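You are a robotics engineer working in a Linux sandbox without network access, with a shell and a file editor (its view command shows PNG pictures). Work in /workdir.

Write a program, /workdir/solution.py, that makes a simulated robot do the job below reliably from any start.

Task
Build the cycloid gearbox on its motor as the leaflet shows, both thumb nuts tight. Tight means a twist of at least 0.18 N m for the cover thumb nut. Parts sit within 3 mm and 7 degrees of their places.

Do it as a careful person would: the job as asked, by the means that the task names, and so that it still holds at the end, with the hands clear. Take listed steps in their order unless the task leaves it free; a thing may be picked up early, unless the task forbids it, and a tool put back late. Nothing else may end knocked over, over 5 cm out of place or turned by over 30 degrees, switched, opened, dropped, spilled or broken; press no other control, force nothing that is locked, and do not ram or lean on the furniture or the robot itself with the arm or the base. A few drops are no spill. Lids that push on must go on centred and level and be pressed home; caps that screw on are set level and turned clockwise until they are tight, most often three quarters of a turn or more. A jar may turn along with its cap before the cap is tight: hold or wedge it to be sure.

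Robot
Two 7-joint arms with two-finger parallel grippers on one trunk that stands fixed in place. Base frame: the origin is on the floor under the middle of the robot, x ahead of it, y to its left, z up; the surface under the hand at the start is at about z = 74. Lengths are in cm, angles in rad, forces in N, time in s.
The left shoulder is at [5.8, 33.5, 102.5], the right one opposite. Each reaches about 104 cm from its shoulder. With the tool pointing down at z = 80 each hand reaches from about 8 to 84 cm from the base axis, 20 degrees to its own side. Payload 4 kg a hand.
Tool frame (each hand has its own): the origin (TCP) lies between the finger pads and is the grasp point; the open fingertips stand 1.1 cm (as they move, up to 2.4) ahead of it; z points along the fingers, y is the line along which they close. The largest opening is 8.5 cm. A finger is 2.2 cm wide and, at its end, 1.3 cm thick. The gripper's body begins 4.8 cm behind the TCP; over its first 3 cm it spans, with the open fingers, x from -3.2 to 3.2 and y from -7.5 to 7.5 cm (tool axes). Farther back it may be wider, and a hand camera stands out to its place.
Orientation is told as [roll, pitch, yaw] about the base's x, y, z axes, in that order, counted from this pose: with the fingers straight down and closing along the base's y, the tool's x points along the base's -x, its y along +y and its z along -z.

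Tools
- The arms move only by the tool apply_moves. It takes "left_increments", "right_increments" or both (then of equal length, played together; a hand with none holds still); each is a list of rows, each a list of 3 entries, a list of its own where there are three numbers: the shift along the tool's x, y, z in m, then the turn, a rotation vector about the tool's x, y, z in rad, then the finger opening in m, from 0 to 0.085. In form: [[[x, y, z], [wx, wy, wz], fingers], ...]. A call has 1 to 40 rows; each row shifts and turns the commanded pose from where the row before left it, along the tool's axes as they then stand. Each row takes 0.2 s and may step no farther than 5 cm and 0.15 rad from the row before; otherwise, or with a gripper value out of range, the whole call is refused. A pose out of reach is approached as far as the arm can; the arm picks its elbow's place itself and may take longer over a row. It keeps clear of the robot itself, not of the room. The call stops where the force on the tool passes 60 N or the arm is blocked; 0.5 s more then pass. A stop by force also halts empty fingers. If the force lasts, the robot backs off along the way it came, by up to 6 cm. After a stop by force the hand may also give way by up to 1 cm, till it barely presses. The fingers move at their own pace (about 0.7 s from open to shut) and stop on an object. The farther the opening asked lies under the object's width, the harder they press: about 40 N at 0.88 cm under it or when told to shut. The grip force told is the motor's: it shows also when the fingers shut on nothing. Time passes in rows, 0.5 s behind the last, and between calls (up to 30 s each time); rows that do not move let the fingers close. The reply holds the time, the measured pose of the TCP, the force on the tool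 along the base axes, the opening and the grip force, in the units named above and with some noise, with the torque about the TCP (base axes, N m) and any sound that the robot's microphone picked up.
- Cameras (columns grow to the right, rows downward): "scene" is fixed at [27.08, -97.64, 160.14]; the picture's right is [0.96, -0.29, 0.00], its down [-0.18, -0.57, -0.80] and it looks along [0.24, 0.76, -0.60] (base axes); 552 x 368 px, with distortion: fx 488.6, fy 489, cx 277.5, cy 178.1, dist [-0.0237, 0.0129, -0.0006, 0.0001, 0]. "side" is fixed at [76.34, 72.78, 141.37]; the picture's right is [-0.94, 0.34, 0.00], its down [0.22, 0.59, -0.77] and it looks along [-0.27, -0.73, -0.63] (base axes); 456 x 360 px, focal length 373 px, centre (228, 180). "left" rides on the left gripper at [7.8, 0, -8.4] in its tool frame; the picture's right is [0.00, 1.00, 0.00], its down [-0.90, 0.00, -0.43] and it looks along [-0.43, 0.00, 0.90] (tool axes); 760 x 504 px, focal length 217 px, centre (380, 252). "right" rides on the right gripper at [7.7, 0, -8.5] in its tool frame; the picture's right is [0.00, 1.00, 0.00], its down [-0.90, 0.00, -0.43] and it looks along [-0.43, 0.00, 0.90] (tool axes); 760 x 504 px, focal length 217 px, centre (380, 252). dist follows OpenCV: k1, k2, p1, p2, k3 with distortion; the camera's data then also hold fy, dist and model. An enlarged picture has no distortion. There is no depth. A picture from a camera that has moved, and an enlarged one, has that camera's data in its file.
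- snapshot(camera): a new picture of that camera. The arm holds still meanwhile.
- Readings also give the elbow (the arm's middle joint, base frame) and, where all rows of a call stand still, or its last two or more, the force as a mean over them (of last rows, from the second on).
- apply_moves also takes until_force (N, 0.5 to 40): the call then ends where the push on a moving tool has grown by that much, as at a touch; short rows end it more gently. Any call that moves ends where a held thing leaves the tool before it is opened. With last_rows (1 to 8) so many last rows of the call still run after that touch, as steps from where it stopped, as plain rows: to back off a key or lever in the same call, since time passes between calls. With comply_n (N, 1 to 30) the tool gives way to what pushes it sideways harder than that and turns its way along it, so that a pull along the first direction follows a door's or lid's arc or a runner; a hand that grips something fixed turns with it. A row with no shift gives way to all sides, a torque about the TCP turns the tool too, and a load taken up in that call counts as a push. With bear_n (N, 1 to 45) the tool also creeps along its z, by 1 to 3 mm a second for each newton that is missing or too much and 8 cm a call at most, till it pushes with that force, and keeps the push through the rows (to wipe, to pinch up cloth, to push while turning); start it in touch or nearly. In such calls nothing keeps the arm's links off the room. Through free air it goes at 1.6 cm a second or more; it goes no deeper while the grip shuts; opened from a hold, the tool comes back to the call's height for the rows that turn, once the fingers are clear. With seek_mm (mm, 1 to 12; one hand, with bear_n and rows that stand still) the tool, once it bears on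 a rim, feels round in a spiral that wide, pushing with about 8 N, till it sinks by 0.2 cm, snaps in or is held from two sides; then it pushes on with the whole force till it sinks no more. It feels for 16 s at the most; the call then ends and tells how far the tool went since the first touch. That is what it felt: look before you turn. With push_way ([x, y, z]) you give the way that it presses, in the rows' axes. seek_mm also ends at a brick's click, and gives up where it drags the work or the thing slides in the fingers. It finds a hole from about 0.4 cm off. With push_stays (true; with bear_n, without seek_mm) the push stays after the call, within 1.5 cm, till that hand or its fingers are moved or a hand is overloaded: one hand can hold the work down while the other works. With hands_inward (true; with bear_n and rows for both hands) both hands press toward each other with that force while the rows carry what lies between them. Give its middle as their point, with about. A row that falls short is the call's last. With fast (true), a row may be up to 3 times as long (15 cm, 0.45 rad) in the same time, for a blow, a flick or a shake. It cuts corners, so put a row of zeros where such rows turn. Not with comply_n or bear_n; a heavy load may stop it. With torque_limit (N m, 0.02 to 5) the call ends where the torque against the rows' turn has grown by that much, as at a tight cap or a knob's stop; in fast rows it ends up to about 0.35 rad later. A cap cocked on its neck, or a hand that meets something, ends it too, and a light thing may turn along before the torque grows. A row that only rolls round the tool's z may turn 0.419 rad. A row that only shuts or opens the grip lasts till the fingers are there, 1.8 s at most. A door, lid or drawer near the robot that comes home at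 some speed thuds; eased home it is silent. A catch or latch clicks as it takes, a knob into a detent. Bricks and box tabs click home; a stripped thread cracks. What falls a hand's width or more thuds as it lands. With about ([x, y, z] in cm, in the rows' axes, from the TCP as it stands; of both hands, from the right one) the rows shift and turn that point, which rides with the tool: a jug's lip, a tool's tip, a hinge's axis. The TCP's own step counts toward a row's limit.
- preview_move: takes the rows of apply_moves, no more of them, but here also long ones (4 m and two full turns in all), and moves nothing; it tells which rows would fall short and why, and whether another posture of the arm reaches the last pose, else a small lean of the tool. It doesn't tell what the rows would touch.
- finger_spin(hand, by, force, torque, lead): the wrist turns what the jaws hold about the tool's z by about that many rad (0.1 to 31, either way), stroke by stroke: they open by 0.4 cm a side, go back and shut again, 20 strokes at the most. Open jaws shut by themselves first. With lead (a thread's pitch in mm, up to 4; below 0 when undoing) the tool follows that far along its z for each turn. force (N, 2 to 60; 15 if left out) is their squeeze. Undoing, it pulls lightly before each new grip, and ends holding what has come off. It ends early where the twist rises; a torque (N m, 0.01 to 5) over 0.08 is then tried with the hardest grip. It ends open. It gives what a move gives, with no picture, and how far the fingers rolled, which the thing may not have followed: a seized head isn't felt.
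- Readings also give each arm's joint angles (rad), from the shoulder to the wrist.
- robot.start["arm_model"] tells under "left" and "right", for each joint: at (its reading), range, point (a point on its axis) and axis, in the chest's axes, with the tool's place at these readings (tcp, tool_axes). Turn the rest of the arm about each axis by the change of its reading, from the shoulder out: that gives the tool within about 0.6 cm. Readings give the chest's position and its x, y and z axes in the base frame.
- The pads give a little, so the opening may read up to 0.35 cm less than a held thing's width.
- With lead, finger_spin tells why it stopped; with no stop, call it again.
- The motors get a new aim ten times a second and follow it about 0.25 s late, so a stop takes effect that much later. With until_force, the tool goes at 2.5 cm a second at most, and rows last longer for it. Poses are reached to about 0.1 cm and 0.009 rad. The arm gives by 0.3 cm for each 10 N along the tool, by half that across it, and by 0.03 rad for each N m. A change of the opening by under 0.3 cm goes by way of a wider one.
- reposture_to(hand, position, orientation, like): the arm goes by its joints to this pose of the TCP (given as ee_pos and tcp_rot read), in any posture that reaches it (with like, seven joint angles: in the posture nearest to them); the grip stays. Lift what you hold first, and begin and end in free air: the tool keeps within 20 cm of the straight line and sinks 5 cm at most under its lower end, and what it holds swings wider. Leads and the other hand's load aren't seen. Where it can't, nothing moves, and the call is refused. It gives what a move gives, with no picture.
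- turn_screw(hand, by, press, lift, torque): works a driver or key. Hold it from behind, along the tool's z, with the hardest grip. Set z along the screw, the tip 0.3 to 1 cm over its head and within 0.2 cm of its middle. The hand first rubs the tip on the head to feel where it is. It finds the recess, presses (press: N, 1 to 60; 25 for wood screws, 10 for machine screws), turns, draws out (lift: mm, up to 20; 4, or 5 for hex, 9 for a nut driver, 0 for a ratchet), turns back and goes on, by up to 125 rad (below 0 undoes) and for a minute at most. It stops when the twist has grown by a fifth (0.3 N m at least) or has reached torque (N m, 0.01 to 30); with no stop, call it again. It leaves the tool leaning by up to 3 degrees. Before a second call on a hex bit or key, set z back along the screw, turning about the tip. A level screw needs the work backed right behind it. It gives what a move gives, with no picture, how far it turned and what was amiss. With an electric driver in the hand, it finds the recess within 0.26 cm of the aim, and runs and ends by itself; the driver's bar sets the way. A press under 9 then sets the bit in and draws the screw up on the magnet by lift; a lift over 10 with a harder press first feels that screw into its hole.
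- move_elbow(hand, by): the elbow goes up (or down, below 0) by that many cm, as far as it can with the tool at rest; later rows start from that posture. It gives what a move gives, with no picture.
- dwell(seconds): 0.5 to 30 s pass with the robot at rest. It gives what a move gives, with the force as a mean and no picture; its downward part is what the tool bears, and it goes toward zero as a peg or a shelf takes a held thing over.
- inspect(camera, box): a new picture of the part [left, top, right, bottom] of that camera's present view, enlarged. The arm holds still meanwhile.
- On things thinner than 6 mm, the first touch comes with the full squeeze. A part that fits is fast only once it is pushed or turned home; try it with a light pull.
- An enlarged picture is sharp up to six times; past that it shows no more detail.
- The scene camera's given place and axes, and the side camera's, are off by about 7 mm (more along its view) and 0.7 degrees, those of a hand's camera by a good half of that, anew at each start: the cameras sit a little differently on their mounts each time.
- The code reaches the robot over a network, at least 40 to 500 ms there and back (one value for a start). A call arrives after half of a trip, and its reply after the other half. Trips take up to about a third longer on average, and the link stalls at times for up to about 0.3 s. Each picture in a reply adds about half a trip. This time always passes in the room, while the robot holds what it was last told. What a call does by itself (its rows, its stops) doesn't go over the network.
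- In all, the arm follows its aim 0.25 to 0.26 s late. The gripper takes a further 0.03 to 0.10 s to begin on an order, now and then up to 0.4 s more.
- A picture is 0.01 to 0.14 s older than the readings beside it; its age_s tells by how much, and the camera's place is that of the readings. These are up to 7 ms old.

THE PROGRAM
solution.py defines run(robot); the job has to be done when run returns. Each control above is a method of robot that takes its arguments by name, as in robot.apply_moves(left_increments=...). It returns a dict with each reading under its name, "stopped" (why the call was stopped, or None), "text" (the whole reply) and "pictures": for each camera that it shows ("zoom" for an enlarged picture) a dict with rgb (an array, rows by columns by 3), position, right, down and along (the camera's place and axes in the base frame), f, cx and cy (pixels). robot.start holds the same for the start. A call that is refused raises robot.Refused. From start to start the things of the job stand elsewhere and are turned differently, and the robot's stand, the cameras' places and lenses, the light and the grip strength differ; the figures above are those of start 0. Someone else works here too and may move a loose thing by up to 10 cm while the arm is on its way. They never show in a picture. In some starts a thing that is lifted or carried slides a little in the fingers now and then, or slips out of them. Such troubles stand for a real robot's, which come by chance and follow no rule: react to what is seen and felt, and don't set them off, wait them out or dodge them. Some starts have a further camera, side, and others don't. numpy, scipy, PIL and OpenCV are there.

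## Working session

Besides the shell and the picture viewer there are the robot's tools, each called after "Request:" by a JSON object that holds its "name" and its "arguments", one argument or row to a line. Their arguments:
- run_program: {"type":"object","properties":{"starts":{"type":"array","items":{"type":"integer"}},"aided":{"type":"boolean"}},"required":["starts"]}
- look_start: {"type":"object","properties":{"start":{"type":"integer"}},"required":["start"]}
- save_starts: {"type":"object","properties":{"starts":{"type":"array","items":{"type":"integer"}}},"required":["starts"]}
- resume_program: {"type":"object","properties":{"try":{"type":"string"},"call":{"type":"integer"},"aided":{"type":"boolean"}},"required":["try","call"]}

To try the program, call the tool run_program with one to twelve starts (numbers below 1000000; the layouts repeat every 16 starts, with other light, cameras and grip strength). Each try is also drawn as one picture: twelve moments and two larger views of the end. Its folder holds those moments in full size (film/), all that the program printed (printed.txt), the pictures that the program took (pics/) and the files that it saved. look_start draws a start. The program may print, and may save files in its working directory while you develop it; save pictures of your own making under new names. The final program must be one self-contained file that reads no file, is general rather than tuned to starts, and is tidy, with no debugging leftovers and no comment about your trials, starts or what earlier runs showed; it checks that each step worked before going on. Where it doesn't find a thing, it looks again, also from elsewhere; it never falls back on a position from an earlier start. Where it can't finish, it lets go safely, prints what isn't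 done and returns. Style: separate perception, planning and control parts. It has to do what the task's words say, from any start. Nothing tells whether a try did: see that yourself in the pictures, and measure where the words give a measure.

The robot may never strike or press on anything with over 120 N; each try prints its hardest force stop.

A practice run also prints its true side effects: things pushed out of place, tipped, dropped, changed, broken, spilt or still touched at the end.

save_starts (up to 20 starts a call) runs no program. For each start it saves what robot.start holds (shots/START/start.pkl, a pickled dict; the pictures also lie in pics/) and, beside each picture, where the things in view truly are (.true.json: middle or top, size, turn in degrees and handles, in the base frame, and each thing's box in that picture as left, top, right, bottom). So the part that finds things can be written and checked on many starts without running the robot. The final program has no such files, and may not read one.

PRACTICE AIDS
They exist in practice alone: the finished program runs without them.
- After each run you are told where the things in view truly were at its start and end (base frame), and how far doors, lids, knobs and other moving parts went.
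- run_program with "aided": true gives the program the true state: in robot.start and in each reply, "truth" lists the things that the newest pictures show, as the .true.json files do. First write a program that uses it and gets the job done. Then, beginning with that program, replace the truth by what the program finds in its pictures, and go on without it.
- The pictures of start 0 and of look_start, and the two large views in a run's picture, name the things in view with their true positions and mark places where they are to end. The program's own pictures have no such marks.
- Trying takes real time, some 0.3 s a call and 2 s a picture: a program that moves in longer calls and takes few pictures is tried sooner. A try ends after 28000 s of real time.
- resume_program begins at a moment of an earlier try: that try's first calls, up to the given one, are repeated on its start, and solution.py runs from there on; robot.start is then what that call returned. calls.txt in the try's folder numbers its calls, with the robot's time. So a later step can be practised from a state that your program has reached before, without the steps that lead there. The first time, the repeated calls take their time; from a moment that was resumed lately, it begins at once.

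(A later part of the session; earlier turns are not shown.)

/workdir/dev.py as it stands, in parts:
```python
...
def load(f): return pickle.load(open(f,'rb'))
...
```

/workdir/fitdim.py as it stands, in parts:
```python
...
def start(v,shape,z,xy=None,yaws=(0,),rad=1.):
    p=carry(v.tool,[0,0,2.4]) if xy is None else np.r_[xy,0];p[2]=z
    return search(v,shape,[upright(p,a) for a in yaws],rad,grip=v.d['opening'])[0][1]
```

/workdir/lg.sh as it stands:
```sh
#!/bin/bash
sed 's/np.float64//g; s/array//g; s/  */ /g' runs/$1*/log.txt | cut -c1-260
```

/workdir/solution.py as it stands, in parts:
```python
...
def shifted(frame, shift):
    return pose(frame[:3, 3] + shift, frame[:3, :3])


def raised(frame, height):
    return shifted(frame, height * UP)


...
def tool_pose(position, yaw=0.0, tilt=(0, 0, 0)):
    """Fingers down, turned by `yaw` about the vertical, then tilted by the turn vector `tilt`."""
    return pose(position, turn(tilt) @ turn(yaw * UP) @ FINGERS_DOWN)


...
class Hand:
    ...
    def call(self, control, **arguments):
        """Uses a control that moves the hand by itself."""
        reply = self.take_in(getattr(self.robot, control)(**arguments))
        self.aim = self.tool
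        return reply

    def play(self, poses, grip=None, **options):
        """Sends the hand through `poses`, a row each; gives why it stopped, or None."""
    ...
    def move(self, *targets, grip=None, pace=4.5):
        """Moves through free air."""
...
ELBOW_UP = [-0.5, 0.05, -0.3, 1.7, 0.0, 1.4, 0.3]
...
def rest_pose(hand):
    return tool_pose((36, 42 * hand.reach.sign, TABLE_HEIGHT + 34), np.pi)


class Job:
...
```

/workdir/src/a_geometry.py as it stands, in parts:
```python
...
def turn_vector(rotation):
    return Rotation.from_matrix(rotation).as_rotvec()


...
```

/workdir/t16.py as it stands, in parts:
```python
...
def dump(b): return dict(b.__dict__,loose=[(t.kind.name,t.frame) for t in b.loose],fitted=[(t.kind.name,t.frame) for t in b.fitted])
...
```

View /workdir/v/a.png

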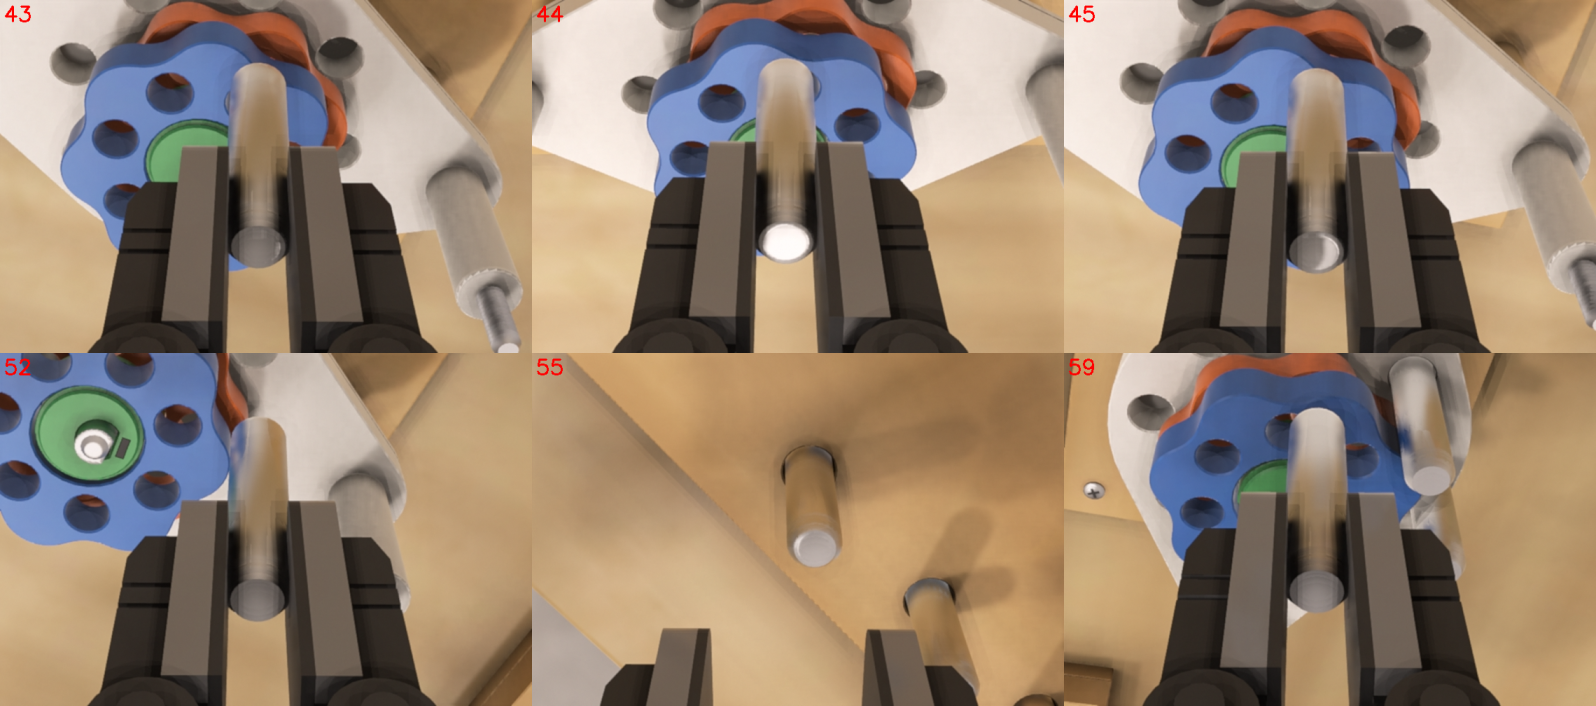

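```bash
cd /workdir; for s in 1 2 3; do echo == $s; ./lg.sh 020_start$s | grep -E "tap|hold|fitted|step|calib" | cut -c1-75 | awk '/tap/{n++; last=$0; next} {if(n)print "   taps",n,last; n=0; print}' ; done
```

```text
== 1
[35] calib left 8 [-0.168 -0.137 0.482 -0.004 -0.002 0.001] [ 63.379 -10.97
[56] calib right 8 [-0.259 -0.474 -0.561 -0.001 0.007 -0.008] [ 63.31 -11.0
[56] == step 0 130
[67] hold 24 0.73 [ 0.244 -0.127 -0. 0. 0. -0.013] 2.16
   taps 2 [70] tap [ 0.064 -0.02 ] [ 0.024 -0.01 0.009] True [-0.1 1.1 1.7] [ 0.002 -
[73] fitted 25 yellow cam 0.73 [ 0.228 0.092 -0. ] 1.3
[73] == step 1 166
[109] hold 32 0.69 [-0.034 -0.065 0. -0. -0. -0.01 ] 5.68
   taps 3 [113] tap [ 0.082 -0.028] [0.111 0.028 0.04 ] True [-0.6 -1. 0.8] [-0.003 0
[116] fitted 33 orange disc 0.77 [0.178 0.079 0.15 ] 0.1
[116] == step 2 258
[140] hold 36 0.69 [ 0.116 -0.093 0. 0. 0. -0.003] 2.17
   taps 2 [143] tap [0. 0.] [0.01 0.018 0.05 ] True [ 0. -0.7 1.6] [-0.002 -0. 0.001]
[146] fitted 37 green cam 0.76 [-0.15 0.04 1.2 ] -0.0
[146] == step 3 327
[172] hold 40 0.78 [-0.026 0.059 0. -0. 0. 0.012] 5.72
   taps 3 [176] tap [ 0.041 -0.05 ] [ 0.034 -0.066 0.07 ] True [-0.6 0.5 0.3] [ 0.002
[179] fitted 41 blue disc 0.79 [-0.083 -0.006 1.35 ] -0.3
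[179] == step 4 401
[190] hold 43 0.68 [ 0.082 0.069 -0.016 0. 0.082 0. ] 1.01
[192] hold 44 0.76 [ 0.072 0.009 -0.017 -0. -0.068 -0. ] 1.01
[194] hold 45 0.72 [-0.054 -0.012 0.001 -0. -0.009 0. ] 1.01
   taps 8 [203] tap [-0.072 -0.003] [ 0.078 -0.023 0.031] True [ 0.6 -0.1 1.3] [ 0.00
[206] fitted 46 roller 0.80 [ 0.024 3.316 -1. ] 52.5
[206] == step 5 481
[220] hold 48 0.70 [ 0.089 -0.071 0. 0. 0.014 -0. ] 1.01
[222] hold 49 0.75 [-0.006 -0.008 0. 0. -0.003 0. ] 1.01
   taps 1 [224] tap [ 0. -0.] [ 0.006 -0.005 0.01 ] True [0.1 0.8 0.2] [ 0. -0. -0.00
[227] fitted 50 roller 0.72 [-2.299 2.315 -1. ] 112.5
[227] == step 6 523
[239] hold 52 0.62 [ 0.103 0.026 -0.019 0. 0.09 -0. ] 1.02
[241] hold 53 0.72 [ 0.182 0.082 -0.02 -0. 0.041 -0. ] 1.02
   taps 1 [243] tap [0. 0.] [ 0.032 -0.032 0.095] True [-0.5 1.2 -0.3] [ 0.001 -0.002
[246] fitted 54 roller 0.68 [ 2.289 2.323 -1. ] -22.5
[246] == step 7 560
[254] hold 56 0.52 [-0.829 0.047 -0.003 -0. -0.034 -0. ] 1.01
[256] hold 57 0.63 [0.91 0.023 0.024 0. 0.057 0. ] 1.01
[258] hold 58 0.52 [-0.025 -0.005 -0.026 -0. 0.108 0. ] 1.01
[260] hold 59 0.73 [ 0.086 -0.183 -0.049 -0. -0.127 -0. ] 1.01
== 2
[35] calib left 8 [-0.06 0.244 -0.388 -0.009 -0. -0.003] [63.387 -1. 80.164
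[52] calib right 8 [ 0.113 -0.286 -0.547 0.002 -0. 0. ] [63.456 -1.079 80.1
[52] == step 0 132
[78] hold 25 0.75 [ 0.205 0.091 -0. -0. 0. -0.011] 2.12
   taps 11 [90] tap [-0.16 -0.21] [-0.14 -0.169 -0. ] True [-0.3 0.1 0.3] [-0. -0. 0.0
[93] fitted 26 yellow cam 0.73 [ 0.196 0.02 -0. ] -1.5
[93] == step 1 232
[103] hold 28 0.73 [ 0.02 -0.038 -0. -0. 0. 0.001] 5.69
   taps 4 [108] tap [-0.04 -0.006] [-0.036 -0.028 0.051] True [0.3 0.5 0.7] [-0.004 0
[111] fitted 29 orange disc 0.78 [ 0.215 -0.019 0.15 ] 0.0
[111] == step 2 291
[120] hold 31 0.75 [-0.002 -0.001 0. -0. 0. -0.01 ] 2.14
   taps 5 [126] tap [-0.03 -0.02] [-0.001 0.013 0.02 ] True [ 0.6 -0.1 1.1] [-0.002 0
[129] fitted 32 green cam 0.69 [-0.248 -0.005 1.2 ] 0.7
[129] == step 3 346
[137] hold 34 0.78 [ 0.035 0.101 0. -0. 0. 0.001] 5.7
   taps 12 [150] tap [ 0.035 -0.042] [ 0.024 -0.057 0.06 ] True [-0.8 0.1 0.2] [-0.001
[153] fitted 35 blue disc 0.80 [-0.273 -0.038 1.35 ] -0.1
[153] == step 4 437
[168] hold 37 0.70 [ 0.106 -0.01 0.01 0. 0.008 0. ] 1.0
   taps 1 [170] tap [0. 0.] [0.058 0.041 0.019] True [ 0. 0.4 -0.3] [ 0.004 0.002 -0.
[173] fitted 38 roller 0.69 [-2.389 2.289 -1. ] 75.0
[173] == step 5 478
[187] hold 40 0.70 [ 0.048 0.112 0.005 -0. -0.004 -0. ] 1.0
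[189] hold 41 0.66 [-0.042 -0.05 -0.005 -0. 0.013 0. ] 1.0
   taps 1 [191] tap [0. 0.] [-0.106 -0.099 0.03 ] True [0.8 1.4 0.2] [ 0.002 -0.002 0
[194] fitted 42 roller 0.67 [ 0.01 3.27 -1. ] 105.0
[194] == step 6 523
[208] hold 44 0.52 [ 0.055 0.041 -0. -0. 0.013 -0. ] 0.98
   taps 1 [210] tap [0. 0.] [-0.102 -0.001 -0. ] True [-0.1 0.8 1.8] [ 0.002 -0. -0. 
[213] fitted 45 roller 0.74 [-3.302 0.022 -1. ] 52.5
[213] == step 7 566
[227] hold 47 0.68 [ 0.03 -0.046 -0. 0. 0.016 -0. ] 1.0
[229] hold 48 0.66 [ 0.046 0.036 -0.001 -0. -0.009 0. ] 1.0
   taps 1 [231] tap [0. 0.] [-0.025 0.002 0.021] True [-0.2 0.1 0.7] [0.003 0.006 0.0
[234] fitted 49 roller 0.71 [ 2.269 2.29 -1. ] 60.0
[234] == step 8 608
[244] hold 51 0.57 [ 0.001 0.037 -0. 0. 0.007 -0. ] 1.01
   taps 1 [246] tap [0. 0.] [-0.014 0.063 -0.01 ] True [ 0.1 -0.5 0.9] [ 0.003 -0. -0
[249] fitted 52 roller 0.55 [-2.357 -2.321 -1. ] 82.5
[249] == step 9 646
[258] hold 54 0.60 [ 0.016 0.067 -0.002 0. -0.029 0. ] 0.99
[260] hold 55 0.55 [-0.016 -0.04 -0.004 -0. 0.04 -0. ] 0.99
[262] hold 56 0.60 [ 0.041 0.097 -0.001 0. 0. -0. ] 0.99
   taps 9 [272] tap [-0.064 0.053] [-0.006 0.018 0.077] True [ 2. -1.7 1.6] [-0.001 -
[275] fitted 57 roller 0.56 [ 3.316 -0.014 -1. ] 75.0
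[275] == step 10 721
[283] hold 59 0.61 [-0.043 -0.003 -0. 0. 0.005 -0. ] 0.99
   taps 1 [285] tap [0. 0.] [-0.021 0.048 -0.01 ] True [0.5 0.1 0.9] [ 0.002 0.001 -0
[288] fitted 60 roller 0.55 [ 0.012 -3.302 -1. ] 120.0
[288] == step 11 760
[299] hold 63 0.34 [-0.266 -0.103 -0.003 -0. -0.039 0. ] 0.0
[301] hold 64 0.38 [ 0.334 0.021 0.006 -0. 0.054 -0. ] 0.0
[303] hold 65 0.30 [ 0.465 -0.137 -0.02 -0. 0.073 -0. ] 0.0
[305] hold 66 0.76 [-0.876 -0.132 0.041 -0. -0.128 0. ] 0.0
== 3
[31] calib left 8 [ 0.412 0.146 0.493 -0.005 0.005 0.001] [63.405 3.993 80.
[48] calib right 8 [-0.194 -0.262 -0.289 -0.003 0.005 -0.001] [63.315 3.938
[48] == step 0 122
[59] hold 24 0.77 [-0.065 -0.035 -0. -0. -0. 0.004] 2.2
   taps 25 [85] tap [-0.11 0.1 ] [-0.095 0.085 0.02 ] True [ 0.5 -0.6 -0.1] [-0.006 -0
[88] fitted 25 yellow cam 0.69 [ 0.158 -0.027 -0. ] 0.6
[88] == step 1 208
[107] hold 28 0.73 [-0.012 -0.071 0. -0. -0. -0.007] 5.68
   taps 1 [109] tap [-0.027 0.042] [0.041 0.026 0.02 ] True [ 0.5 -0.6 0.9] [-0.002 0
[112] fitted 29 orange disc 0.78 [0.165 0.007 0.15 ] 0.2
[112] == step 2 267
[124] hold 31 0.77 [-0.069 -0.038 0. -0. 0. -0.007] 2.21
   taps 1 [126] tap [0. 0.] [-0. 0.007 0.04 ] True [-0.4 -0.1 0.4] [ 0.002 -0.005 -0.
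[129] fitted 32 green cam 0.76 [-0.186 -0.012 1.2 ] -9.9
[129] == step 3 311
[138] hold 34 0.78 [ 0.045 0.012 0. 0. -0. -0.001] 5.67
   taps 8 [147] tap [0.078 0.096] [0.024 0.015 0.05 ] True [ 0.7 -0.5 -0.6] [-0.002 -
[150] fitted 35 blue disc 0.78 [-0.157 -0.041 1.35 ] -0.6
[150] == step 4 380
[163] hold 37 0.69 [ 0.086 0.032 0.008 0. -0.006 0. ] 0.99
[165] hold 38 0.64 [-0.041 -0.083 -0.004 0. 0.008 -0. ] 0.99
[167] hold 39 0.61 [ 0.019 0.028 0.002 0. 0.001 -0. ] 0.99
[169] hold 40 0.65 [-0.008 -0.004 -0.001 0. -0.006 0. ] 0.99
```

```bash
cd /workdir; cat t23.py; cat fitdim.py; cat mos.py; ls runs/020_start4 | head -20; python3 - <<'E'
import json,glob
d=json.load(open('/workdir/shots/0/pics/'+[f for f in __import__('os').listdir('/workdir/shots/0/pics') if 'scene.true' in f][0]))
for t in d['things']: print(t)
E
```

```text
from dev import *
from fitdim import fitdim
ims=[]
for r,n in (('016',61),('017',61),('017',62),('017',63),('017',64)):
    v=V(r,n);f=v.tool@pose([0,0,finger_tip(1.66)+3.6],FINGERS_DOWN)
    s,g=fit_in_hand(v,FLANGE,f,1.69);h=inverse(f)@g
    print(s,h[:3,3],turn_vector(h[:3,:3]))
    ims.append(overlay(v,[(FLANGE.shape,g,1.69)],s=3,size=700))
v=V('016',60);s,g=fit_standing(v,FLANGE,upright([59.76,38.623,73.961]),1,v.d['opening']);print(s,g[:3,3])
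ims.append(overlay(v,[(FLANGE.shape,g,v.d['opening'])],s=3,size=700))
mos([ims[0],ims[3],ims[5]],'v/a.png',3,.75)
from dev import *
def fitdim(items,mk,p0,reaches=(8,5,3,2,2),zfree=False):
    """items: (view, frame, spread6); common dims p"""
    n=len(p0);x=np.r_[p0,np.zeros(6*len(items))]
    def F(x,k):
        d=x[n+6*k:n+6*k+6]*items[k][2];return items[k][1]@pose(d[:3],turn(d[3:]))
    for reach in reaches:
        O=[Outline(v,mk(*x[:n]),F(x,k),v.d['opening']).lock_on(reach) for k,(v,_,_) in enumerate(items)]
        def res(y):
            out=[(y[:n]-x[:n])*3,y[n:]];sh=mk(*y[:n])
            for k,o in enumerate(O):
                o2=Outline(o.view,sh,F(y,k));idx=np.argmin(norm(o.pixels[:,None]-o2.pixels[None])+1000*(o.groups[:,None]!=o2.groups[None]),1)
                out.append(o.weights*np.sum((o2.pixels[idx]-o.found)*o.normals,1))
            return np.concatenate(out)
        r=least_squares(res,x,loss='cauchy',f_scale=reach/4,max_nfev=8,x_scale='jac');x=r.x
    return x[:n],[F(x,k) for k in range(len(items))]
def start(v,shape,z,xy=None,yaws=(0,),rad=1.):
    p=carry(v.tool,[0,0,2.4]) if xy is None else np.r_[xy,0];p[2]=z
    return search(v,shape,[upright(p,a) for a in yaws],rad,grip=v.d['opening'])[0][1]
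import cv2,numpy as np,sys
def mos(files,out,cols=2,s=1.0):
    ims=[cv2.imread(f) if isinstance(f,str) else f for f in files]
    ims=[cv2.resize(i,None,fx=s,fy=s,interpolation=cv2.INTER_AREA if s<1 else cv2.INTER_CUBIC) for i in ims]
    H=max(i.shape[0] for i in ims);W=max(i.shape[1] for i in ims)
    ims=[cv2.copyMakeBorder(i,0,H-i.shape[0],0,W-i.shape[1],0) for i in ims]
    while len(ims)%cols: ims.append(ims[0]*0)
    cv2.imwrite(out,np.vstack([np.hstack(ims[r:r+cols]) for r in range(0,len(ims),cols)]))
if __name__=='__main__':
    mos(sys.argv[4:],sys.argv[1],int(sys.argv[2]),float(sys.argv[3]))
calls.txt
film
film.png
log.txt
pics
printed.txt
replies.txt
solution.py
v001.pkl
v002.pkl
v003.pkl
v004.pkl
v005.pkl
v006.pkl
v007.pkl
v008.pkl
v009.pkl
v010.pkl
v011.pkl
v012.pkl
{'name': 'yellow cam', 'centre': [71.2, -3.4, 74.6], 'size': [2.6, 2.6, 1.2], 'yaw': -17.0, 'tilt': 0, 'foot_top_z': [74.0, 75.2], 'box': [321, 198, 330, 206]}
{'name': 'orange lobed disc', 'centre': [55.8, 7.6, 74.5], 'size': [5.7, 5.8, 1.0], 'yaw': -151.0, 'tilt': 0, 'foot_top_z': [74.0, 75.0], 'box': [250, 182, 271, 197]}
{'name': 'green cam', 'centre': [44.6, -10.2, 74.6], 'size': [2.6, 2.6, 1.2], 'yaw': -2.0, 'tilt': 0, 'foot_top_z': [74.0, 75.2], 'box': [233, 234, 243, 244]}
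{'name': 'blue lobed disc', 'centre': [49.3, 23.2, 74.5], 'size': [5.7, 5.8, 1.0], 'yaw': -172.0, 'tilt': 0, 'foot_top_z': [74.0, 75.0], 'box': [217, 158, 236, 171]}
{'name': 'ring roller', 'centre': [46.0, -24.9, 76.9], 'size': [1.0, 1.0, 4.6], 'yaw': -71.0, 'tilt': 0, 'foot_top_z': [74.6, 79.2], 'box': [256, 265, 261, 278]}
{'name': 'ring roller', 'centre': [47.3, -28.9, 76.9], 'size': [1.0, 1.0, 4.6], 'yaw': -71.0, 'tilt': 0, 'foot_top_z': [74.6, 79.2], 'box': [267, 277, 272, 290]}
{'name': 'ring roller', 'centre': [48.6, -32.9, 76.9], 'size': [1.0, 1.0, 4.6], 'yaw': -71.0, 'tilt': 0, 'foot_top_z': [74.6, 79.2], 'box': [278, 288, 283, 302]}
{'name': 'ring roller', 'centre': [50.0, -36.9, 76.9], 'size': [1.0, 1.0, 4.6], 'yaw': -71.0, 'tilt': 0, 'foot_top_z': [74.6, 79.2], 'box': [291, 300, 296, 314]}
{'name': 'ring roller', 'centre': [50.7, -23.3, 76.9], 'size': [1.0, 1.0, 4.6], 'yaw': -71.0, 'tilt': 0, 'foot_top_z': [74.6, 79.2], 'box': [274, 255, 278, 268]}
{'name': 'ring roller', 'centre': [52.0, -27.3, 76.9], 'size': [1.0, 1.0, 4.6], 'yaw': -71.0, 'tilt': 0, 'foot_top_z': [74.6, 79.2], 'box': [285, 266, 290, 280]}
{'name': 'ring roller', 'centre': [53.4, -31.3, 76.9], 'size': [1.0, 1.0, 4.6], 'yaw': -71.0, 'tilt': 0, 'foot_top_z': [74.6, 79.2], 'box': [297, 277, 301, 291]}
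{'name': 'ring roller', 'centre': [54.7, -35.3, 76.9], 'size': [1.0, 1.0, 4.6], 'yaw': -71.0, 'tilt': 0, 'foot_top_z': [74.6, 79.2], 'box': [309, 290, 314, 304]}
{'name': 'output flange', 'centre': [59.8, 38.6, 76.9], 'size': [4.8, 4.8, 5.8], 'yaw': 89.0, 'tilt': 0, 'foot_top_z': [74.0, 79.8], 'box': [239, 118, 253, 138]}
{'name': 'ball bearing', 'centre': [64.2, -19.1, 74.5], 'size': [3.5, 3.5, 1.0], 'yaw': -109.0, 'tilt': 0, 'foot_top_z': [74.0, 75.0], 'box': [316, 239, 330, 252]}
{'name': 'gearbox cover', 'centre': [76.2, -24.8, 74.9], 'size': [15.2, 8.6, 1.8], 'yaw': 56.0, 'tilt': 0, 'foot_top_z': [74.0, 75.8], 'box': [359, 229, 395, 274]}
{'name': 'cover thumb nut', 'centre': [55.9, 21.9, 74.7], 'size': [2.8, 2.8, 1.5], 'yaw': 172.0, 'tilt': 0, 'foot_top_z': [74.0, 75.5], 'box': [244, 157, 253, 166]}
```

```bash
cd /workdir; cat probe_map.py | head -40; cat > probe_lat.py <<'E'
def run(robot):
    job=Job(robot);h=job.hands[0]
    h.call("reposture_to", hand=h.side, position=rest_pose(h)[:3, 3].tolist(), orientation=[0.0, 0.0, np.pi], like=ELBOW_UP)
    T=tool_pose((63,-5,95),-2.0)
    h.move(T);out=[]
    def rec(tag):
        out.append((tag,h.aim.copy(),h.tool.copy(),np.array(h.reply['right_joint angles'])))
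    for k in range(60): h.play([raised(T,-0.02*k)]);rec('down')
    for k in range(60): h.play([raised(T,-0.02*(59-k))]);rec('up')
    for k in range(25): h.play([shifted(T,[0.015*k,0,0])]);rec('x')
    for k in range(25): h.play([shifted(T,[0,0.015*k,0])]);rec('y')
    for k in range(6):
        h.play([raised(T,1)]);h.play([T]);rec('rep')
    for k in range(6):
        h.play([T]);rec('still')
    pickle.dump((out,robot.start['arm_model']),open('lat.pkl','wb'))
E
(cat src/[a-h]_*.py dbg.py probe_lat.py) > solution.py
```

```text
def run(robot):
    robot=Counted(robot)
    job,i=restore(robot,RESUME)
    steps=ordered_steps(job.hands,job.bench);step=steps[i]
    thing=min((t for t in job.bench.loose if t.kind is ROLLER),key=lambda t:distance(t.frame,job.bench.housing@step.seat))
    hand=job.take(thing,step).hand
    _,seat=best_seat(hand,Room(job.bench,thing),step,hand.hold)
    job.go(hand,raised(seat,5.3)@hand.hold);job.check_hold(hand)
    out=unit((seat[:3,3]-job.bench.housing[:3,3])*[1,1,0]);tan=np.cross(UP,out)
    hand.move(shifted(raised(seat,1.3),.1*out)@hand.hold,pace=1.);job.check_hold(hand)
    rng=np.random.default_rng(0);D=[]
    for k in range(70):
        a,b=rng.uniform(-.1,.2),rng.uniform(-.16,.16)
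        S=shifted(seat,a*out+b*tan)
        hand.play([raised(hand.aim,seat[2,3]+1.25-(hand.aim@inverse(hand.hold))[2,3]),raised(S,1.25)@hand.hold])
        p0=(hand.tool@inverse(hand.hold))[:3,3]-seat[:3,3]
        t=hand.lower(raised(S,.5)@hand.hold,3,.15)
        p=(hand.tool@inverse(hand.hold))[:3,3]-seat[:3,3]
        D.append([a,b,p0@out,p0@tan,p@out,p@tan,p[2],t,hand.force@out,hand.force@tan,hand.force[2]])
    np.save('map.npy',D)
    hand.move(raised(seat,1.3)@hand.hold,pace=.5);job.check_hold(hand)
```

Request:
{"name": "run_program", "arguments": {
  "starts": [0]
}}

```text
start 0: the program ran to its end; ended at 202 s after 190 calls; force stops 0; side effects: none; picture: runs/021_start0/film.png
truly, at the start (base frame, cm): yellow cam middle [71.2, -3.4, 74.6], turned -17.0 degrees; orange lobed disc middle [55.8, 7.6, 74.5], turned -151.0 degrees; green cam middle [44.6, -10.2, 74.6], turned -2.0 degrees; blue lobed disc middle [49.3, 23.2, 74.5], turned -172.0 degrees; ring roller middle [46.0, -24.9, 76.9], turned -71.0 degrees; ring roller middle [47.3, -28.9, 76.9], turned -71.0 degrees; ring roller middle [48.6, -32.9, 76.9], turned -71.0 degrees; ring roller middle [50.0, -36.9, 76.9], turned -71.0 degrees; ring roller middle [50.7, -23.3, 76.9], turned -71.0 degrees; ring roller middle [52.0, -27.3, 76.9], turned -71.0 degrees; ring roller middle [53.4, -31.3, 76.9], turned -71.0 degrees; ring roller middle [54.7, -35.3, 76.9], turned -71.0 degrees; output flange middle [59.8, 38.6, 76.9], turned 89.0 degrees; ball bearing middle [64.2, -19.1, 74.5], turned -109.0 degrees; gearbox cover middle [76.2, -24.8, 74.9], turned 56.0 degrees; cover thumb nut middle [55.9, 21.9, 74.7], turned 172.0 degrees
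truly, at the end (base frame, cm): yellow cam middle [71.2, -3.4, 74.6], turned -17.0 degrees; orange lobed disc middle [55.8, 7.6, 74.5], turned -151.0 degrees; green cam middle [44.6, -10.2, 74.6], turned -2.0 degrees; blue lobed disc middle [49.3, 23.2, 74.5], turned -172.0 degrees; ring roller middle [46.0, -24.9, 76.9], turned -71.0 degrees; ring roller middle [47.3, -28.9, 76.9], turned -71.0 degrees; ring roller middle [48.6, -32.9, 76.9], turned -71.0 degrees; ring roller middle [50.0, -36.9, 76.9], turned -71.0 degrees; ring roller middle [50.7, -23.3, 76.9], turned -71.0 degrees; ring roller middle [52.0, -27.3, 76.9], turned -71.0 degrees; ring roller middle [53.4, -31.3, 76.9], turned -71.0 degrees; ring roller middle [54.7, -35.3, 76.9], turned -71.0 degrees; output flange middle [59.8, 38.6, 76.9], turned 89.0 degrees; ball bearing middle [64.2, -19.1, 74.5], turned -109.0 degrees; gearbox cover middle [76.2, -24.8, 74.9], turned 56.0 degrees; cover thumb nut middle [55.9, 21.9, 74.7], turned 172.0 degrees
```

```bash
cd /workdir; cat > t24.py <<'E'
from dev import *
out,model=load('runs/021_start0/lat.pkl')
for k,(tag,a,t,q) in enumerate(out):
    if k<45 or 100<k<120 or k>=170: print(tag,(a[:3,3]-[63,-5,95]),(t[:3,3]-a[:3,3]).round(2),(1000*turn_vector(t[:3,:3]@a[:3,:3].T)).round(1),((q-out[0][3])*1000).round().astype(int))
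E=np.array([t[:3,3]-a[:3,3] for tag,a,t,q in out]);print(E[:120].mean(0),E[:120].std(0))
E
python3 t24.py
```

```text
down [0. 0. 0.] [-0.16  0.15  0.12] [-0.8 -1.8 -2. ] [0 0 0 0 0 0 0]
down [ 0.    0.   -0.02] [-0.16  0.16  0.15] [-0.8 -1.8 -2. ] [0 0 0 0 0 0 0]
down [ 0.    0.   -0.04] [-0.16  0.15  0.16] [-0.8 -1.8 -2. ] [0 0 0 0 0 0 0]
down [ 0.    0.   -0.06] [-0.16  0.15  0.11] [-0.8 -1.8 -2. ] [ 0  0  0  2  0 -4 -1]
down [ 0.    0.   -0.08] [-0.16  0.15  0.13] [-0.8 -1.8 -2. ] [ 0  0  0  2  0 -4 -1]
down [ 0.   0.  -0.1] [-0.16  0.15  0.15] [-0.8 -1.8 -2. ] [ 0  0  0  2  0 -4 -1]
down [ 0.    0.   -0.12] [-0.04  0.12  0.05] [-0.8 -1.8 -2. ] [ 0  4  0 -2  0 -4  0]
down [ 0.    0.   -0.14] [-0.05  0.12  0.08] [-0.8 -1.8 -2. ] [ 0  2  0  0  0 -4  0]
down [ 0.    0.   -0.16] [-0.05  0.12  0.09] [-0.8 -1.8 -2. ] [ 0  2  0  0  2 -4  0]
down [ 0.    0.   -0.18] [-0.05  0.12  0.11] [-0.8 -1.8 -2. ] [ 0  2  0  0  0 -4  0]
down [ 0.   0.  -0.2] [-0.05  0.12  0.13] [-0.8 -1.8 -2. ] [ 0  2  0  0  2 -4  0]
down [ 0.    0.   -0.22] [-0.06  0.12  0.04] [-0.8 -1.8 -2. ] [ 0  4  2  2  2 -6  0]
down [ 0.    0.   -0.24] [-0.06  0.12  0.07] [-0.8 -1.8 -2. ] [ 0  4  2  2  2 -6  0]
down [ 0.    0.   -0.26] [-0.06  0.12  0.09] [-0.8 -1.8 -2. ] [ 0  4  2  2  2 -6  0]
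down [ 0.    0.   -0.28] [-0.06  0.12  0.11] [-0.8 -1.8 -2. ] [ 0  4  2  2  2 -6  0]
down [ 0.   0.  -0.3] [-0.15  0.15  0.02] [-0.8 -1.8 -2. ] [ -2   2   0  10   0 -11  -3]
down [ 0.    0.   -0.32] [-0.15  0.15  0.06] [-0.8 -1.8 -2. ] [ -2   2   0   9   0 -11  -3]
down [ 0.    0.   -0.34] [-0.15  0.15  0.07] [-0.8 -1.8 -2. ] [ -2   2   0   9   0 -11  -3]
down [ 0.    0.   -0.36] [-0.17  0.15 -0.01] [-0.8 -1.8 -2. ] [ -2   2   2  12   0 -14  -3]
down [ 0.    0.   -0.38] [-0.17  0.15  0.  ] [-0.8 -1.8 -2. ] [ -2   2   2  12   0 -14  -3]
down [ 0.   0.  -0.4] [-0.06  0.14  0.05] [-0.8 -1.8 -2. ] [ -2   4   2   7   2 -11  -1]
down [ 0.    0.   -0.42] [-0.09  0.18  0.09] [-0.8 -1.8 -2. ] [ -2   4   2   9   0 -13  -1]
down [ 0.    0.   -0.44] [-0.1   0.16  0.01] [-0.8 -1.8 -2. ] [ -2   4   2  10   0 -14  -3]
down [ 0.    0.   -0.46] [-0.1   0.16  0.03] [-0.8 -1.8 -2. ] [ -2   4   2  10   0 -14  -3]
down [ 0.    0.   -0.48] [-0.1   0.16  0.06] [-0.8 -1.8 -2. ] [ -2   4   2  10   0 -14  -3]
down [ 0.   0.  -0.5] [-0.1   0.16  0.07] [-0.8 -1.8 -2. ] [ -2   4   2  10   0 -14  -3]
down [ 0.    0.   -0.52] [-0.1   0.16  0.1 ] [-0.8 -1.8 -2. ] [ -2   4   2  10   0 -14  -3]
down [ 0.    0.   -0.54] [-0.1   0.16  0.12] [-0.8 -1.8 -2. ] [ -2   4   2  10   0 -14  -3]
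down [ 0.    0.   -0.56] [-0.1   0.16  0.14] [-0.8 -1.8 -2. ] [ -2   4   2  10   0 -14  -3]
down [ 0.    0.   -0.58] [-0.1   0.16  0.16] [-0.8 -1.8 -2. ] [ -2   4   2  10   0 -14  -3]
down [ 0.   0.  -0.6] [-0.13  0.17  0.06] [-0.8 -1.8 -2. ] [ -2   4   2  12   2 -18  -3]
down [ 0.    0.   -0.62] [-0.13  0.17  0.07] [-0.8 -1.8 -2. ] [ -2   4   2  12   2 -18  -3]
down [ 0.    0.   -0.64] [-0.13  0.17  0.1 ] [-0.8 -1.8 -2. ] [ -2   4   2  12   2 -18  -3]
down [ 0.    0.   -0.66] [-0.13  0.17  0.11] [-0.8 -1.8 -2. ] [ -2   4   2  12   2 -18  -3]
down [ 0.    0.   -0.68] [-0.11  0.13  0.05] [-0.8 -1.8 -2. ] [ -2   5   2  16   2 -20  -3]
down [ 0.   0.  -0.7] [-0.13  0.05  0.06] [-0.8 -1.8 -2. ] [ -6   2   2  21   0 -21  -3]
down [ 0.    0.   -0.72] [-0.13  0.06  0.09] [-0.8 -1.8 -2. ] [ -6   2   2  21   0 -21  -3]
down [ 0.    0.   -0.74] [-0.13  0.06  0.1 ] [-0.8 -1.8 -2. ] [ -6   2   2  21   0 -21  -3]
down [ 0.    0.   -0.76] [-0.12  0.16  0.13] [-0.8 -1.8 -2. ] [ -2   5   3  16   0 -20  -3]
down [ 0.    0.   -0.78] [-0.1   0.14  0.03] [-0.8 -1.8 -2. ] [ -4   5   3  17   2 -23  -5]
down [ 0.   0.  -0.8] [-0.11  0.15  0.04] [-0.8 -1.8 -2. ] [ -4   5   3  19   2 -23  -5]
down [ 0.    0.   -0.82] [-0.11  0.15  0.07] [-0.8 -1.8 -2. ] [ -4   5   3  17   2 -23  -5]
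down [ 0.    0.   -0.84] [-0.13  0.13 -0.01] [-0.8 -1.8 -2. ] [ -4   5   3  21   2 -25  -5]
down [ 0.    0.   -0.86] [-0.13  0.14  0.01] [-0.8 -1.8 -2. ] [ -4   5   3  21   2 -25  -5]
down [ 0.    0.   -0.88] [-0.13  0.14  0.03] [-0.8 -1.8 -2. ] [ -4   5   3  21   2 -25  -5]
up [ 0.    0.   -0.36] [-0.14  0.14  0.  ] [-0.8 -1.8 -2. ] [  0   2   5  10  -1 -14  -1]
up [ 0.    0.   -0.34] [-0.13  0.14  0.09] [-0.8 -1.8 -2. ] [  0   2   5   9  -1 -11  -1]
up [ 0.    0.   -0.32] [-0.13  0.14  0.08] [-0.8 -1.8 -2. ] [  0   2   5   9  -1 -11  -1]
up [ 0.   0.  -0.3] [-0.12  0.21  0.03] [ 0.  0. -2.] [ 1  4  5  3 -1 -9  0]
up [ 0.    0.   -0.28] [-0.1   0.18  0.05] [-0.8 -1.8 -2. ] [ 1  2  5  5 -1 -9  0]
up [ 0.    0.   -0.26] [-0.1   0.18  0.02] [-0.8 -1.8 -2. ] [ 1  2  5  5 -1 -9  0]
up [ 0.    0.   -0.24] [-0.1   0.18  0.  ] [-0.8 -1.8 -2. ] [ 1  2  5  5 -1 -9  0]
up [ 0.    0.   -0.22] [-0.09  0.18  0.1 ] [-0.8 -1.8 -2. ] [ 1  2  5  2 -3 -7  0]
up [ 0.   0.  -0.2] [-0.21  0.21  0.  ] [ 0.  0. -2.] [ 1  0  5  7 -3 -9 -1]
up [ 0.    0.   -0.18] [-0.1   0.17  0.05] [-0.8 -1.8 -2. ] [ 1  2  5  2 -3 -6  0]
up [ 0.    0.   -0.16] [-0.11  0.17  0.02] [-0.8 -1.8 -2. ] [ 1  2  5  2 -3 -7  0]
up [ 0.    0.   -0.14] [-0.1   0.17  0.  ] [-0.8 -1.8 -2. ] [ 1  2  5  2 -3 -7  0]
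up [ 0.    0.   -0.12] [-0.11  0.17 -0.02] [-0.8 -1.8 -2. ] [ 1  2  5  2 -3 -7  0]
up [ 0.   0.  -0.1] [-0.1   0.16  0.06] [ 0.  0. -2.] [ 1  2  5  0 -3 -4  2]
up [ 0.    0.   -0.08] [-0.1   0.16  0.04] [-0.8 -1.8 -2. ] [ 1  2  5  0 -3 -4  2]
up [ 0.    0.   -0.06] [-0.1   0.16  0.02] [-0.8 -1.8 -2. ] [ 1  2  5  0 -3 -4  2]
up [ 0.    0.   -0.04] [-0.1   0.16  0.  ] [-0.8 -1.8 -2. ] [ 1  2  5  0 -3 -4  2]
up [ 0.    0.   -0.02] [-0.09  0.17  0.08] [ 0.  0. -2.] [ 1  0  5 -2 -3 -2  2]
up [0. 0. 0.] [-0.09  0.17  0.07] [-0.8 -1.8 -2. ] [ 1  0  5 -2 -3 -2  2]
rep [0. 0. 0.] [-0.22  0.21  0.06] [-0.8 -1.8 -2. ] [ 3 -2 10  2 -8 -4  2]
rep [0. 0. 0.] [-0.25  0.17  0.04] [-0.8 -1.8 -2. ] [  3  -5  14   7 -10  -7   2]
rep [0. 0. 0.] [-0.27  0.16  0.05] [-0.8 -1.8 -2. ] [  5  -5  17   7 -14  -7   2]
rep [0. 0. 0.] [-0.27  0.16  0.05] [-1.8  0.8 -2. ] [  5  -5  19   7 -15  -7   4]
rep [0. 0. 0.] [-0.29  0.14  0.1 ] [-2.7 -1.  -2. ] [  7  -9  23   9 -19  -9   4]
rep [0. 0. 0.] [-0.18  0.27  0.07] [-0.8 -1.8 -3. ] [ -2   5 -17  -2  16   3  -8]
still [0. 0. 0.] [-0.19  0.3   0.09] [-0.8 -1.8 -1. ] [ -2   4 -17  -2  16   3  -8]
still [0. 0. 0.] [-0.19  0.3   0.08] [-0.8 -1.8 -1. ] [ -2   4 -17  -2  16   3  -8]
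still [0. 0. 0.] [-0.19  0.3   0.08] [-0.8 -1.8 -1. ] [ -2   4 -17  -2  16   3  -8]
still [0. 0. 0.] [-0.19  0.3   0.08] [-0.8 -1.8 -1. ] [ -2   4 -17  -2  16   3  -8]
still [0. 0. 0.] [-0.19  0.3   0.08] [-0.8 -1.8 -1. ] [ -2   4 -17  -2  16   3  -8]
still [0. 0. 0.] [-0.19  0.3   0.08] [-0.8 -1.8 -1. ] [ -2   4 -17  -2  16   3  -8]
[-0.102  0.145  0.061] [0.036 0.032 0.047]
```

```bash
cd /workdir; python3 - <<'E'
from dev import *
out,model=load('runs/021_start0/lat.pkl')
for k,(tag,a,t,q) in enumerate(out):
    if 118<k<171 and k%2: print(tag,(a[:3,3]-[63,-5,95]),(t[:3,3]-a[:3,3]).round(2),(1000*turn_vector(t[:3,:3]@a[:3,:3].T)).round(1),((q-out[0][3])*1000).round().astype(int))
E
sed -n 1,12p runs/021_start0/calls.txt | cut -c1-200
cat > probe_lat.py <<'E'
def run(robot):
    job=Job(robot);h=job.hands[0]
    h.call("reposture_to", hand=h.side, position=rest_pose(h)[:3, 3].tolist(), orientation=[0.0, 0.0, np.pi], like=ELBOW_UP)
    T=tool_pose((63,-5,95),-2.0)
    h.move(T);out=[]
    def rec(tag):
        out.append((tag,h.aim.copy(),h.tool.copy(),np.array(h.reply['right_joint angles'])))
    rng=np.random.default_rng(0)
    for k in range(25):
        h.play([raised(T,1),raised(T,rng.uniform(-.3,.3))]);rec('rep')
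    for k in range(25):
        h.play([raised(T,.4),raised(T,rng.uniform(-.3,0))],until_force=3);rec('uf')
    for k in range(15):
        h.play([raised(T,z) for z in np.linspace(.5,rng.uniform(-.3,0),7)]);rec('slow')
    for k in range(12):
        h.move(tool_pose((55+10*rng.random(),-25,90),-2+rng.uniform(-1,1)));h.move(T);rec('far')
    pickle.dump((out,robot.start['arm_model']),open('lat.pkl','wb'))
E
(cat src/[a-h]_*.py dbg.py probe_lat.py) > solution.py
```

```text
up [0. 0. 0.] [-0.09  0.17  0.07] [-0.8 -1.8 -2. ] [ 1  0  5 -2 -3 -2  2]
x [0.015 0.    0.   ] [-0.11  0.17  0.07] [-0.8 -1.8 -2. ] [ 1  0  5 -2 -3 -2  2]
x [0.045 0.    0.   ] [-0.05  0.13  0.08] [-0.8 -1.8 -2. ] [ 3  2  5 -7 -3  1  4]
x [0.075 0.    0.   ] [-0.08  0.13  0.08] [-0.8 -1.8 -2. ] [ 3  2  5 -7 -3  1  4]
x [0.105 0.    0.   ] [-0.1   0.13  0.08] [-0.8 -1.8 -2. ] [ 3  2  5 -7 -3  1  4]
x [0.135 0.    0.   ] [-0.02  0.22  0.05] [-0.8 -1.8 -2. ] [  5   7   7 -18  -3   5   7]
x [0.165 0.    0.   ] [-0.05  0.21  0.06] [-0.8 -1.8 -2. ] [  5   7   7 -16  -3   5   7]
x [0.195 0.    0.   ] [-0.08  0.21  0.06] [-0.8 -1.8 -2. ] [  5   7   7 -16  -3   5   6]
x [0.225 0.    0.   ] [-0.11  0.21  0.06] [-0.8 -1.8 -2. ] [  5   7   7 -16  -3   5   7]
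x [0.255 0.    0.   ] [-0.14  0.21  0.06] [-0.8 -1.8 -2. ] [  5   7   7 -16  -3   5   6]
x [0.285 0.    0.   ] [-0.07  0.19  0.08] [-0.8 -1.8 -2. ] [  5   9   7 -21  -1   7   9]
x [0.315 0.    0.   ] [-0.09  0.27  0.06] [-0.8 -1.8 -2. ] [  8  11   9 -26  -1   8   9]
x [0.345 0.    0.   ] [-0.12  0.27  0.06] [-0.8 -1.8 -2. ] [  8  11   9 -26  -1   8   9]
y [0. 0. 0.] [-0.09  0.24  0.07] [-0.8 -1.8 -2. ] [ 5  2  7 -5 -3  0  2]
y [0.   0.03 0.  ] [-0.22  0.27  0.05] [-0.8 -1.8 -2. ] [ 5  0  7 -2 -5 -2  0]
y [0.   0.06 0.  ] [-0.22  0.24  0.05] [-0.8 -1.8 -2. ] [ 5  0  7 -2 -5 -2  0]
y [0.   0.09 0.  ] [-0.15  0.3   0.07] [-0.8 -1.8 -2. ] [ 7  2  7 -5 -5  0  0]
y [0.   0.12 0.  ] [-0.15  0.27  0.08] [-0.8 -1.8 -2. ] [ 7  2  7 -5 -5  0  0]
y [0.   0.15 0.  ] [-0.15  0.24  0.08] [-0.8 -1.8 -2. ] [ 7  2  7 -5 -5  0  0]
y [0.   0.18 0.  ] [-0.15  0.21  0.08] [-0.8 -1.8 -2. ] [ 7  2  7 -5 -5  0  0]
y [0.   0.21 0.  ] [-0.26  0.22  0.05] [-0.8 -1.8 -2. ] [ 7  0  7  0 -5 -2 -3]
y [0.   0.24 0.  ] [-0.26  0.19  0.05] [-0.8 -1.8 -2. ] [ 7  0  7 -2 -5 -2 -3]
y [0.   0.27 0.  ] [-0.23  0.27  0.06] [-0.8 -1.8 -2. ] [10  2  7 -5 -5  0 -3]
y [0.  0.3 0. ] [-0.23  0.24  0.07] [-0.8 -1.8 -2. ] [10  2  7 -5 -5  0 -3]
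y [0.   0.33 0.  ] [-0.23  0.21  0.07] [-0.8 -1.8 -2. ] [10  2  7 -5 -5  0 -3]
y [0.   0.36 0.  ] [-0.25  0.24  0.03] [-0.8 -1.8 -2. ] [10  2  9 -7 -5  0 -3]
1 7.2 s reposture_to
2 10.2 s apply_moves
3 11.2 s apply_moves
4 12.2 s apply_moves
5 13.2 s apply_moves
6 14.3 s apply_moves
7 15.3 s apply_moves
8 16.3 s apply_moves
9 17.3 s apply_moves
10 18.4 s apply_moves
11 19.4 s apply_moves
12 20.5 s apply_moves
```

Request:
{"name": "run_program", "arguments": {
  "starts": [0]
}}

```text
start 0: the program ran to its end; ended at 169 s after 97 calls; force stops 0; side effects: none; picture: runs/022_start0/film.png
truly, at the start (base frame, cm): yellow cam middle [71.2, -3.4, 74.6], turned -17.0 degrees; orange lobed disc middle [55.8, 7.6, 74.5], turned -151.0 degrees; green cam middle [44.6, -10.2, 74.6], turned -2.0 degrees; blue lobed disc middle [49.3, 23.2, 74.5], turned -172.0 degrees; ring roller middle [46.0, -24.9, 76.9], turned -71.0 degrees; ring roller middle [47.3, -28.9, 76.9], turned -71.0 degrees; ring roller middle [48.6, -32.9, 76.9], turned -71.0 degrees; ring roller middle [50.0, -36.9, 76.9], turned -71.0 degrees; ring roller middle [50.7, -23.3, 76.9], turned -71.0 degrees; ring roller middle [52.0, -27.3, 76.9], turned -71.0 degrees; ring roller middle [53.4, -31.3, 76.9], turned -71.0 degrees; ring roller middle [54.7, -35.3, 76.9], turned -71.0 degrees; output flange middle [59.8, 38.6, 76.9], turned 89.0 degrees; ball bearing middle [64.2, -19.1, 74.5], turned -109.0 degrees; gearbox cover middle [76.2, -24.8, 74.9], turned 56.0 degrees; cover thumb nut middle [55.9, 21.9, 74.7], turned 172.0 degrees
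truly, at the end (base frame, cm): yellow cam middle [71.2, -3.4, 74.6], turned -17.0 degrees; orange lobed disc middle [55.8, 7.6, 74.5], turned -151.0 degrees; green cam middle [44.6, -10.2, 74.6], turned -2.0 degrees; blue lobed disc middle [49.3, 23.2, 74.5], turned -172.0 degrees; ring roller middle [46.0, -24.9, 76.9], turned -71.0 degrees; ring roller middle [47.3, -28.9, 76.9], turned -71.0 degrees; ring roller middle [48.6, -32.9, 76.9], turned -71.0 degrees; ring roller middle [50.0, -36.9, 76.9], turned -71.0 degrees; ring roller middle [50.7, -23.3, 76.9], turned -71.0 degrees; ring roller middle [52.0, -27.3, 76.9], turned -71.0 degrees; ring roller middle [53.4, -31.3, 76.9], turned -71.0 degrees; ring roller middle [54.7, -35.3, 76.9], turned -71.0 degrees; output flange middle [59.8, 38.6, 76.9], turned 89.0 degrees; ball bearing middle [64.2, -19.1, 74.5], turned -109.0 degrees; gearbox cover middle [76.2, -24.8, 74.9], turned 56.0 degrees; cover thumb nut middle [55.9, 21.9, 74.7], turned 172.0 degrees
```

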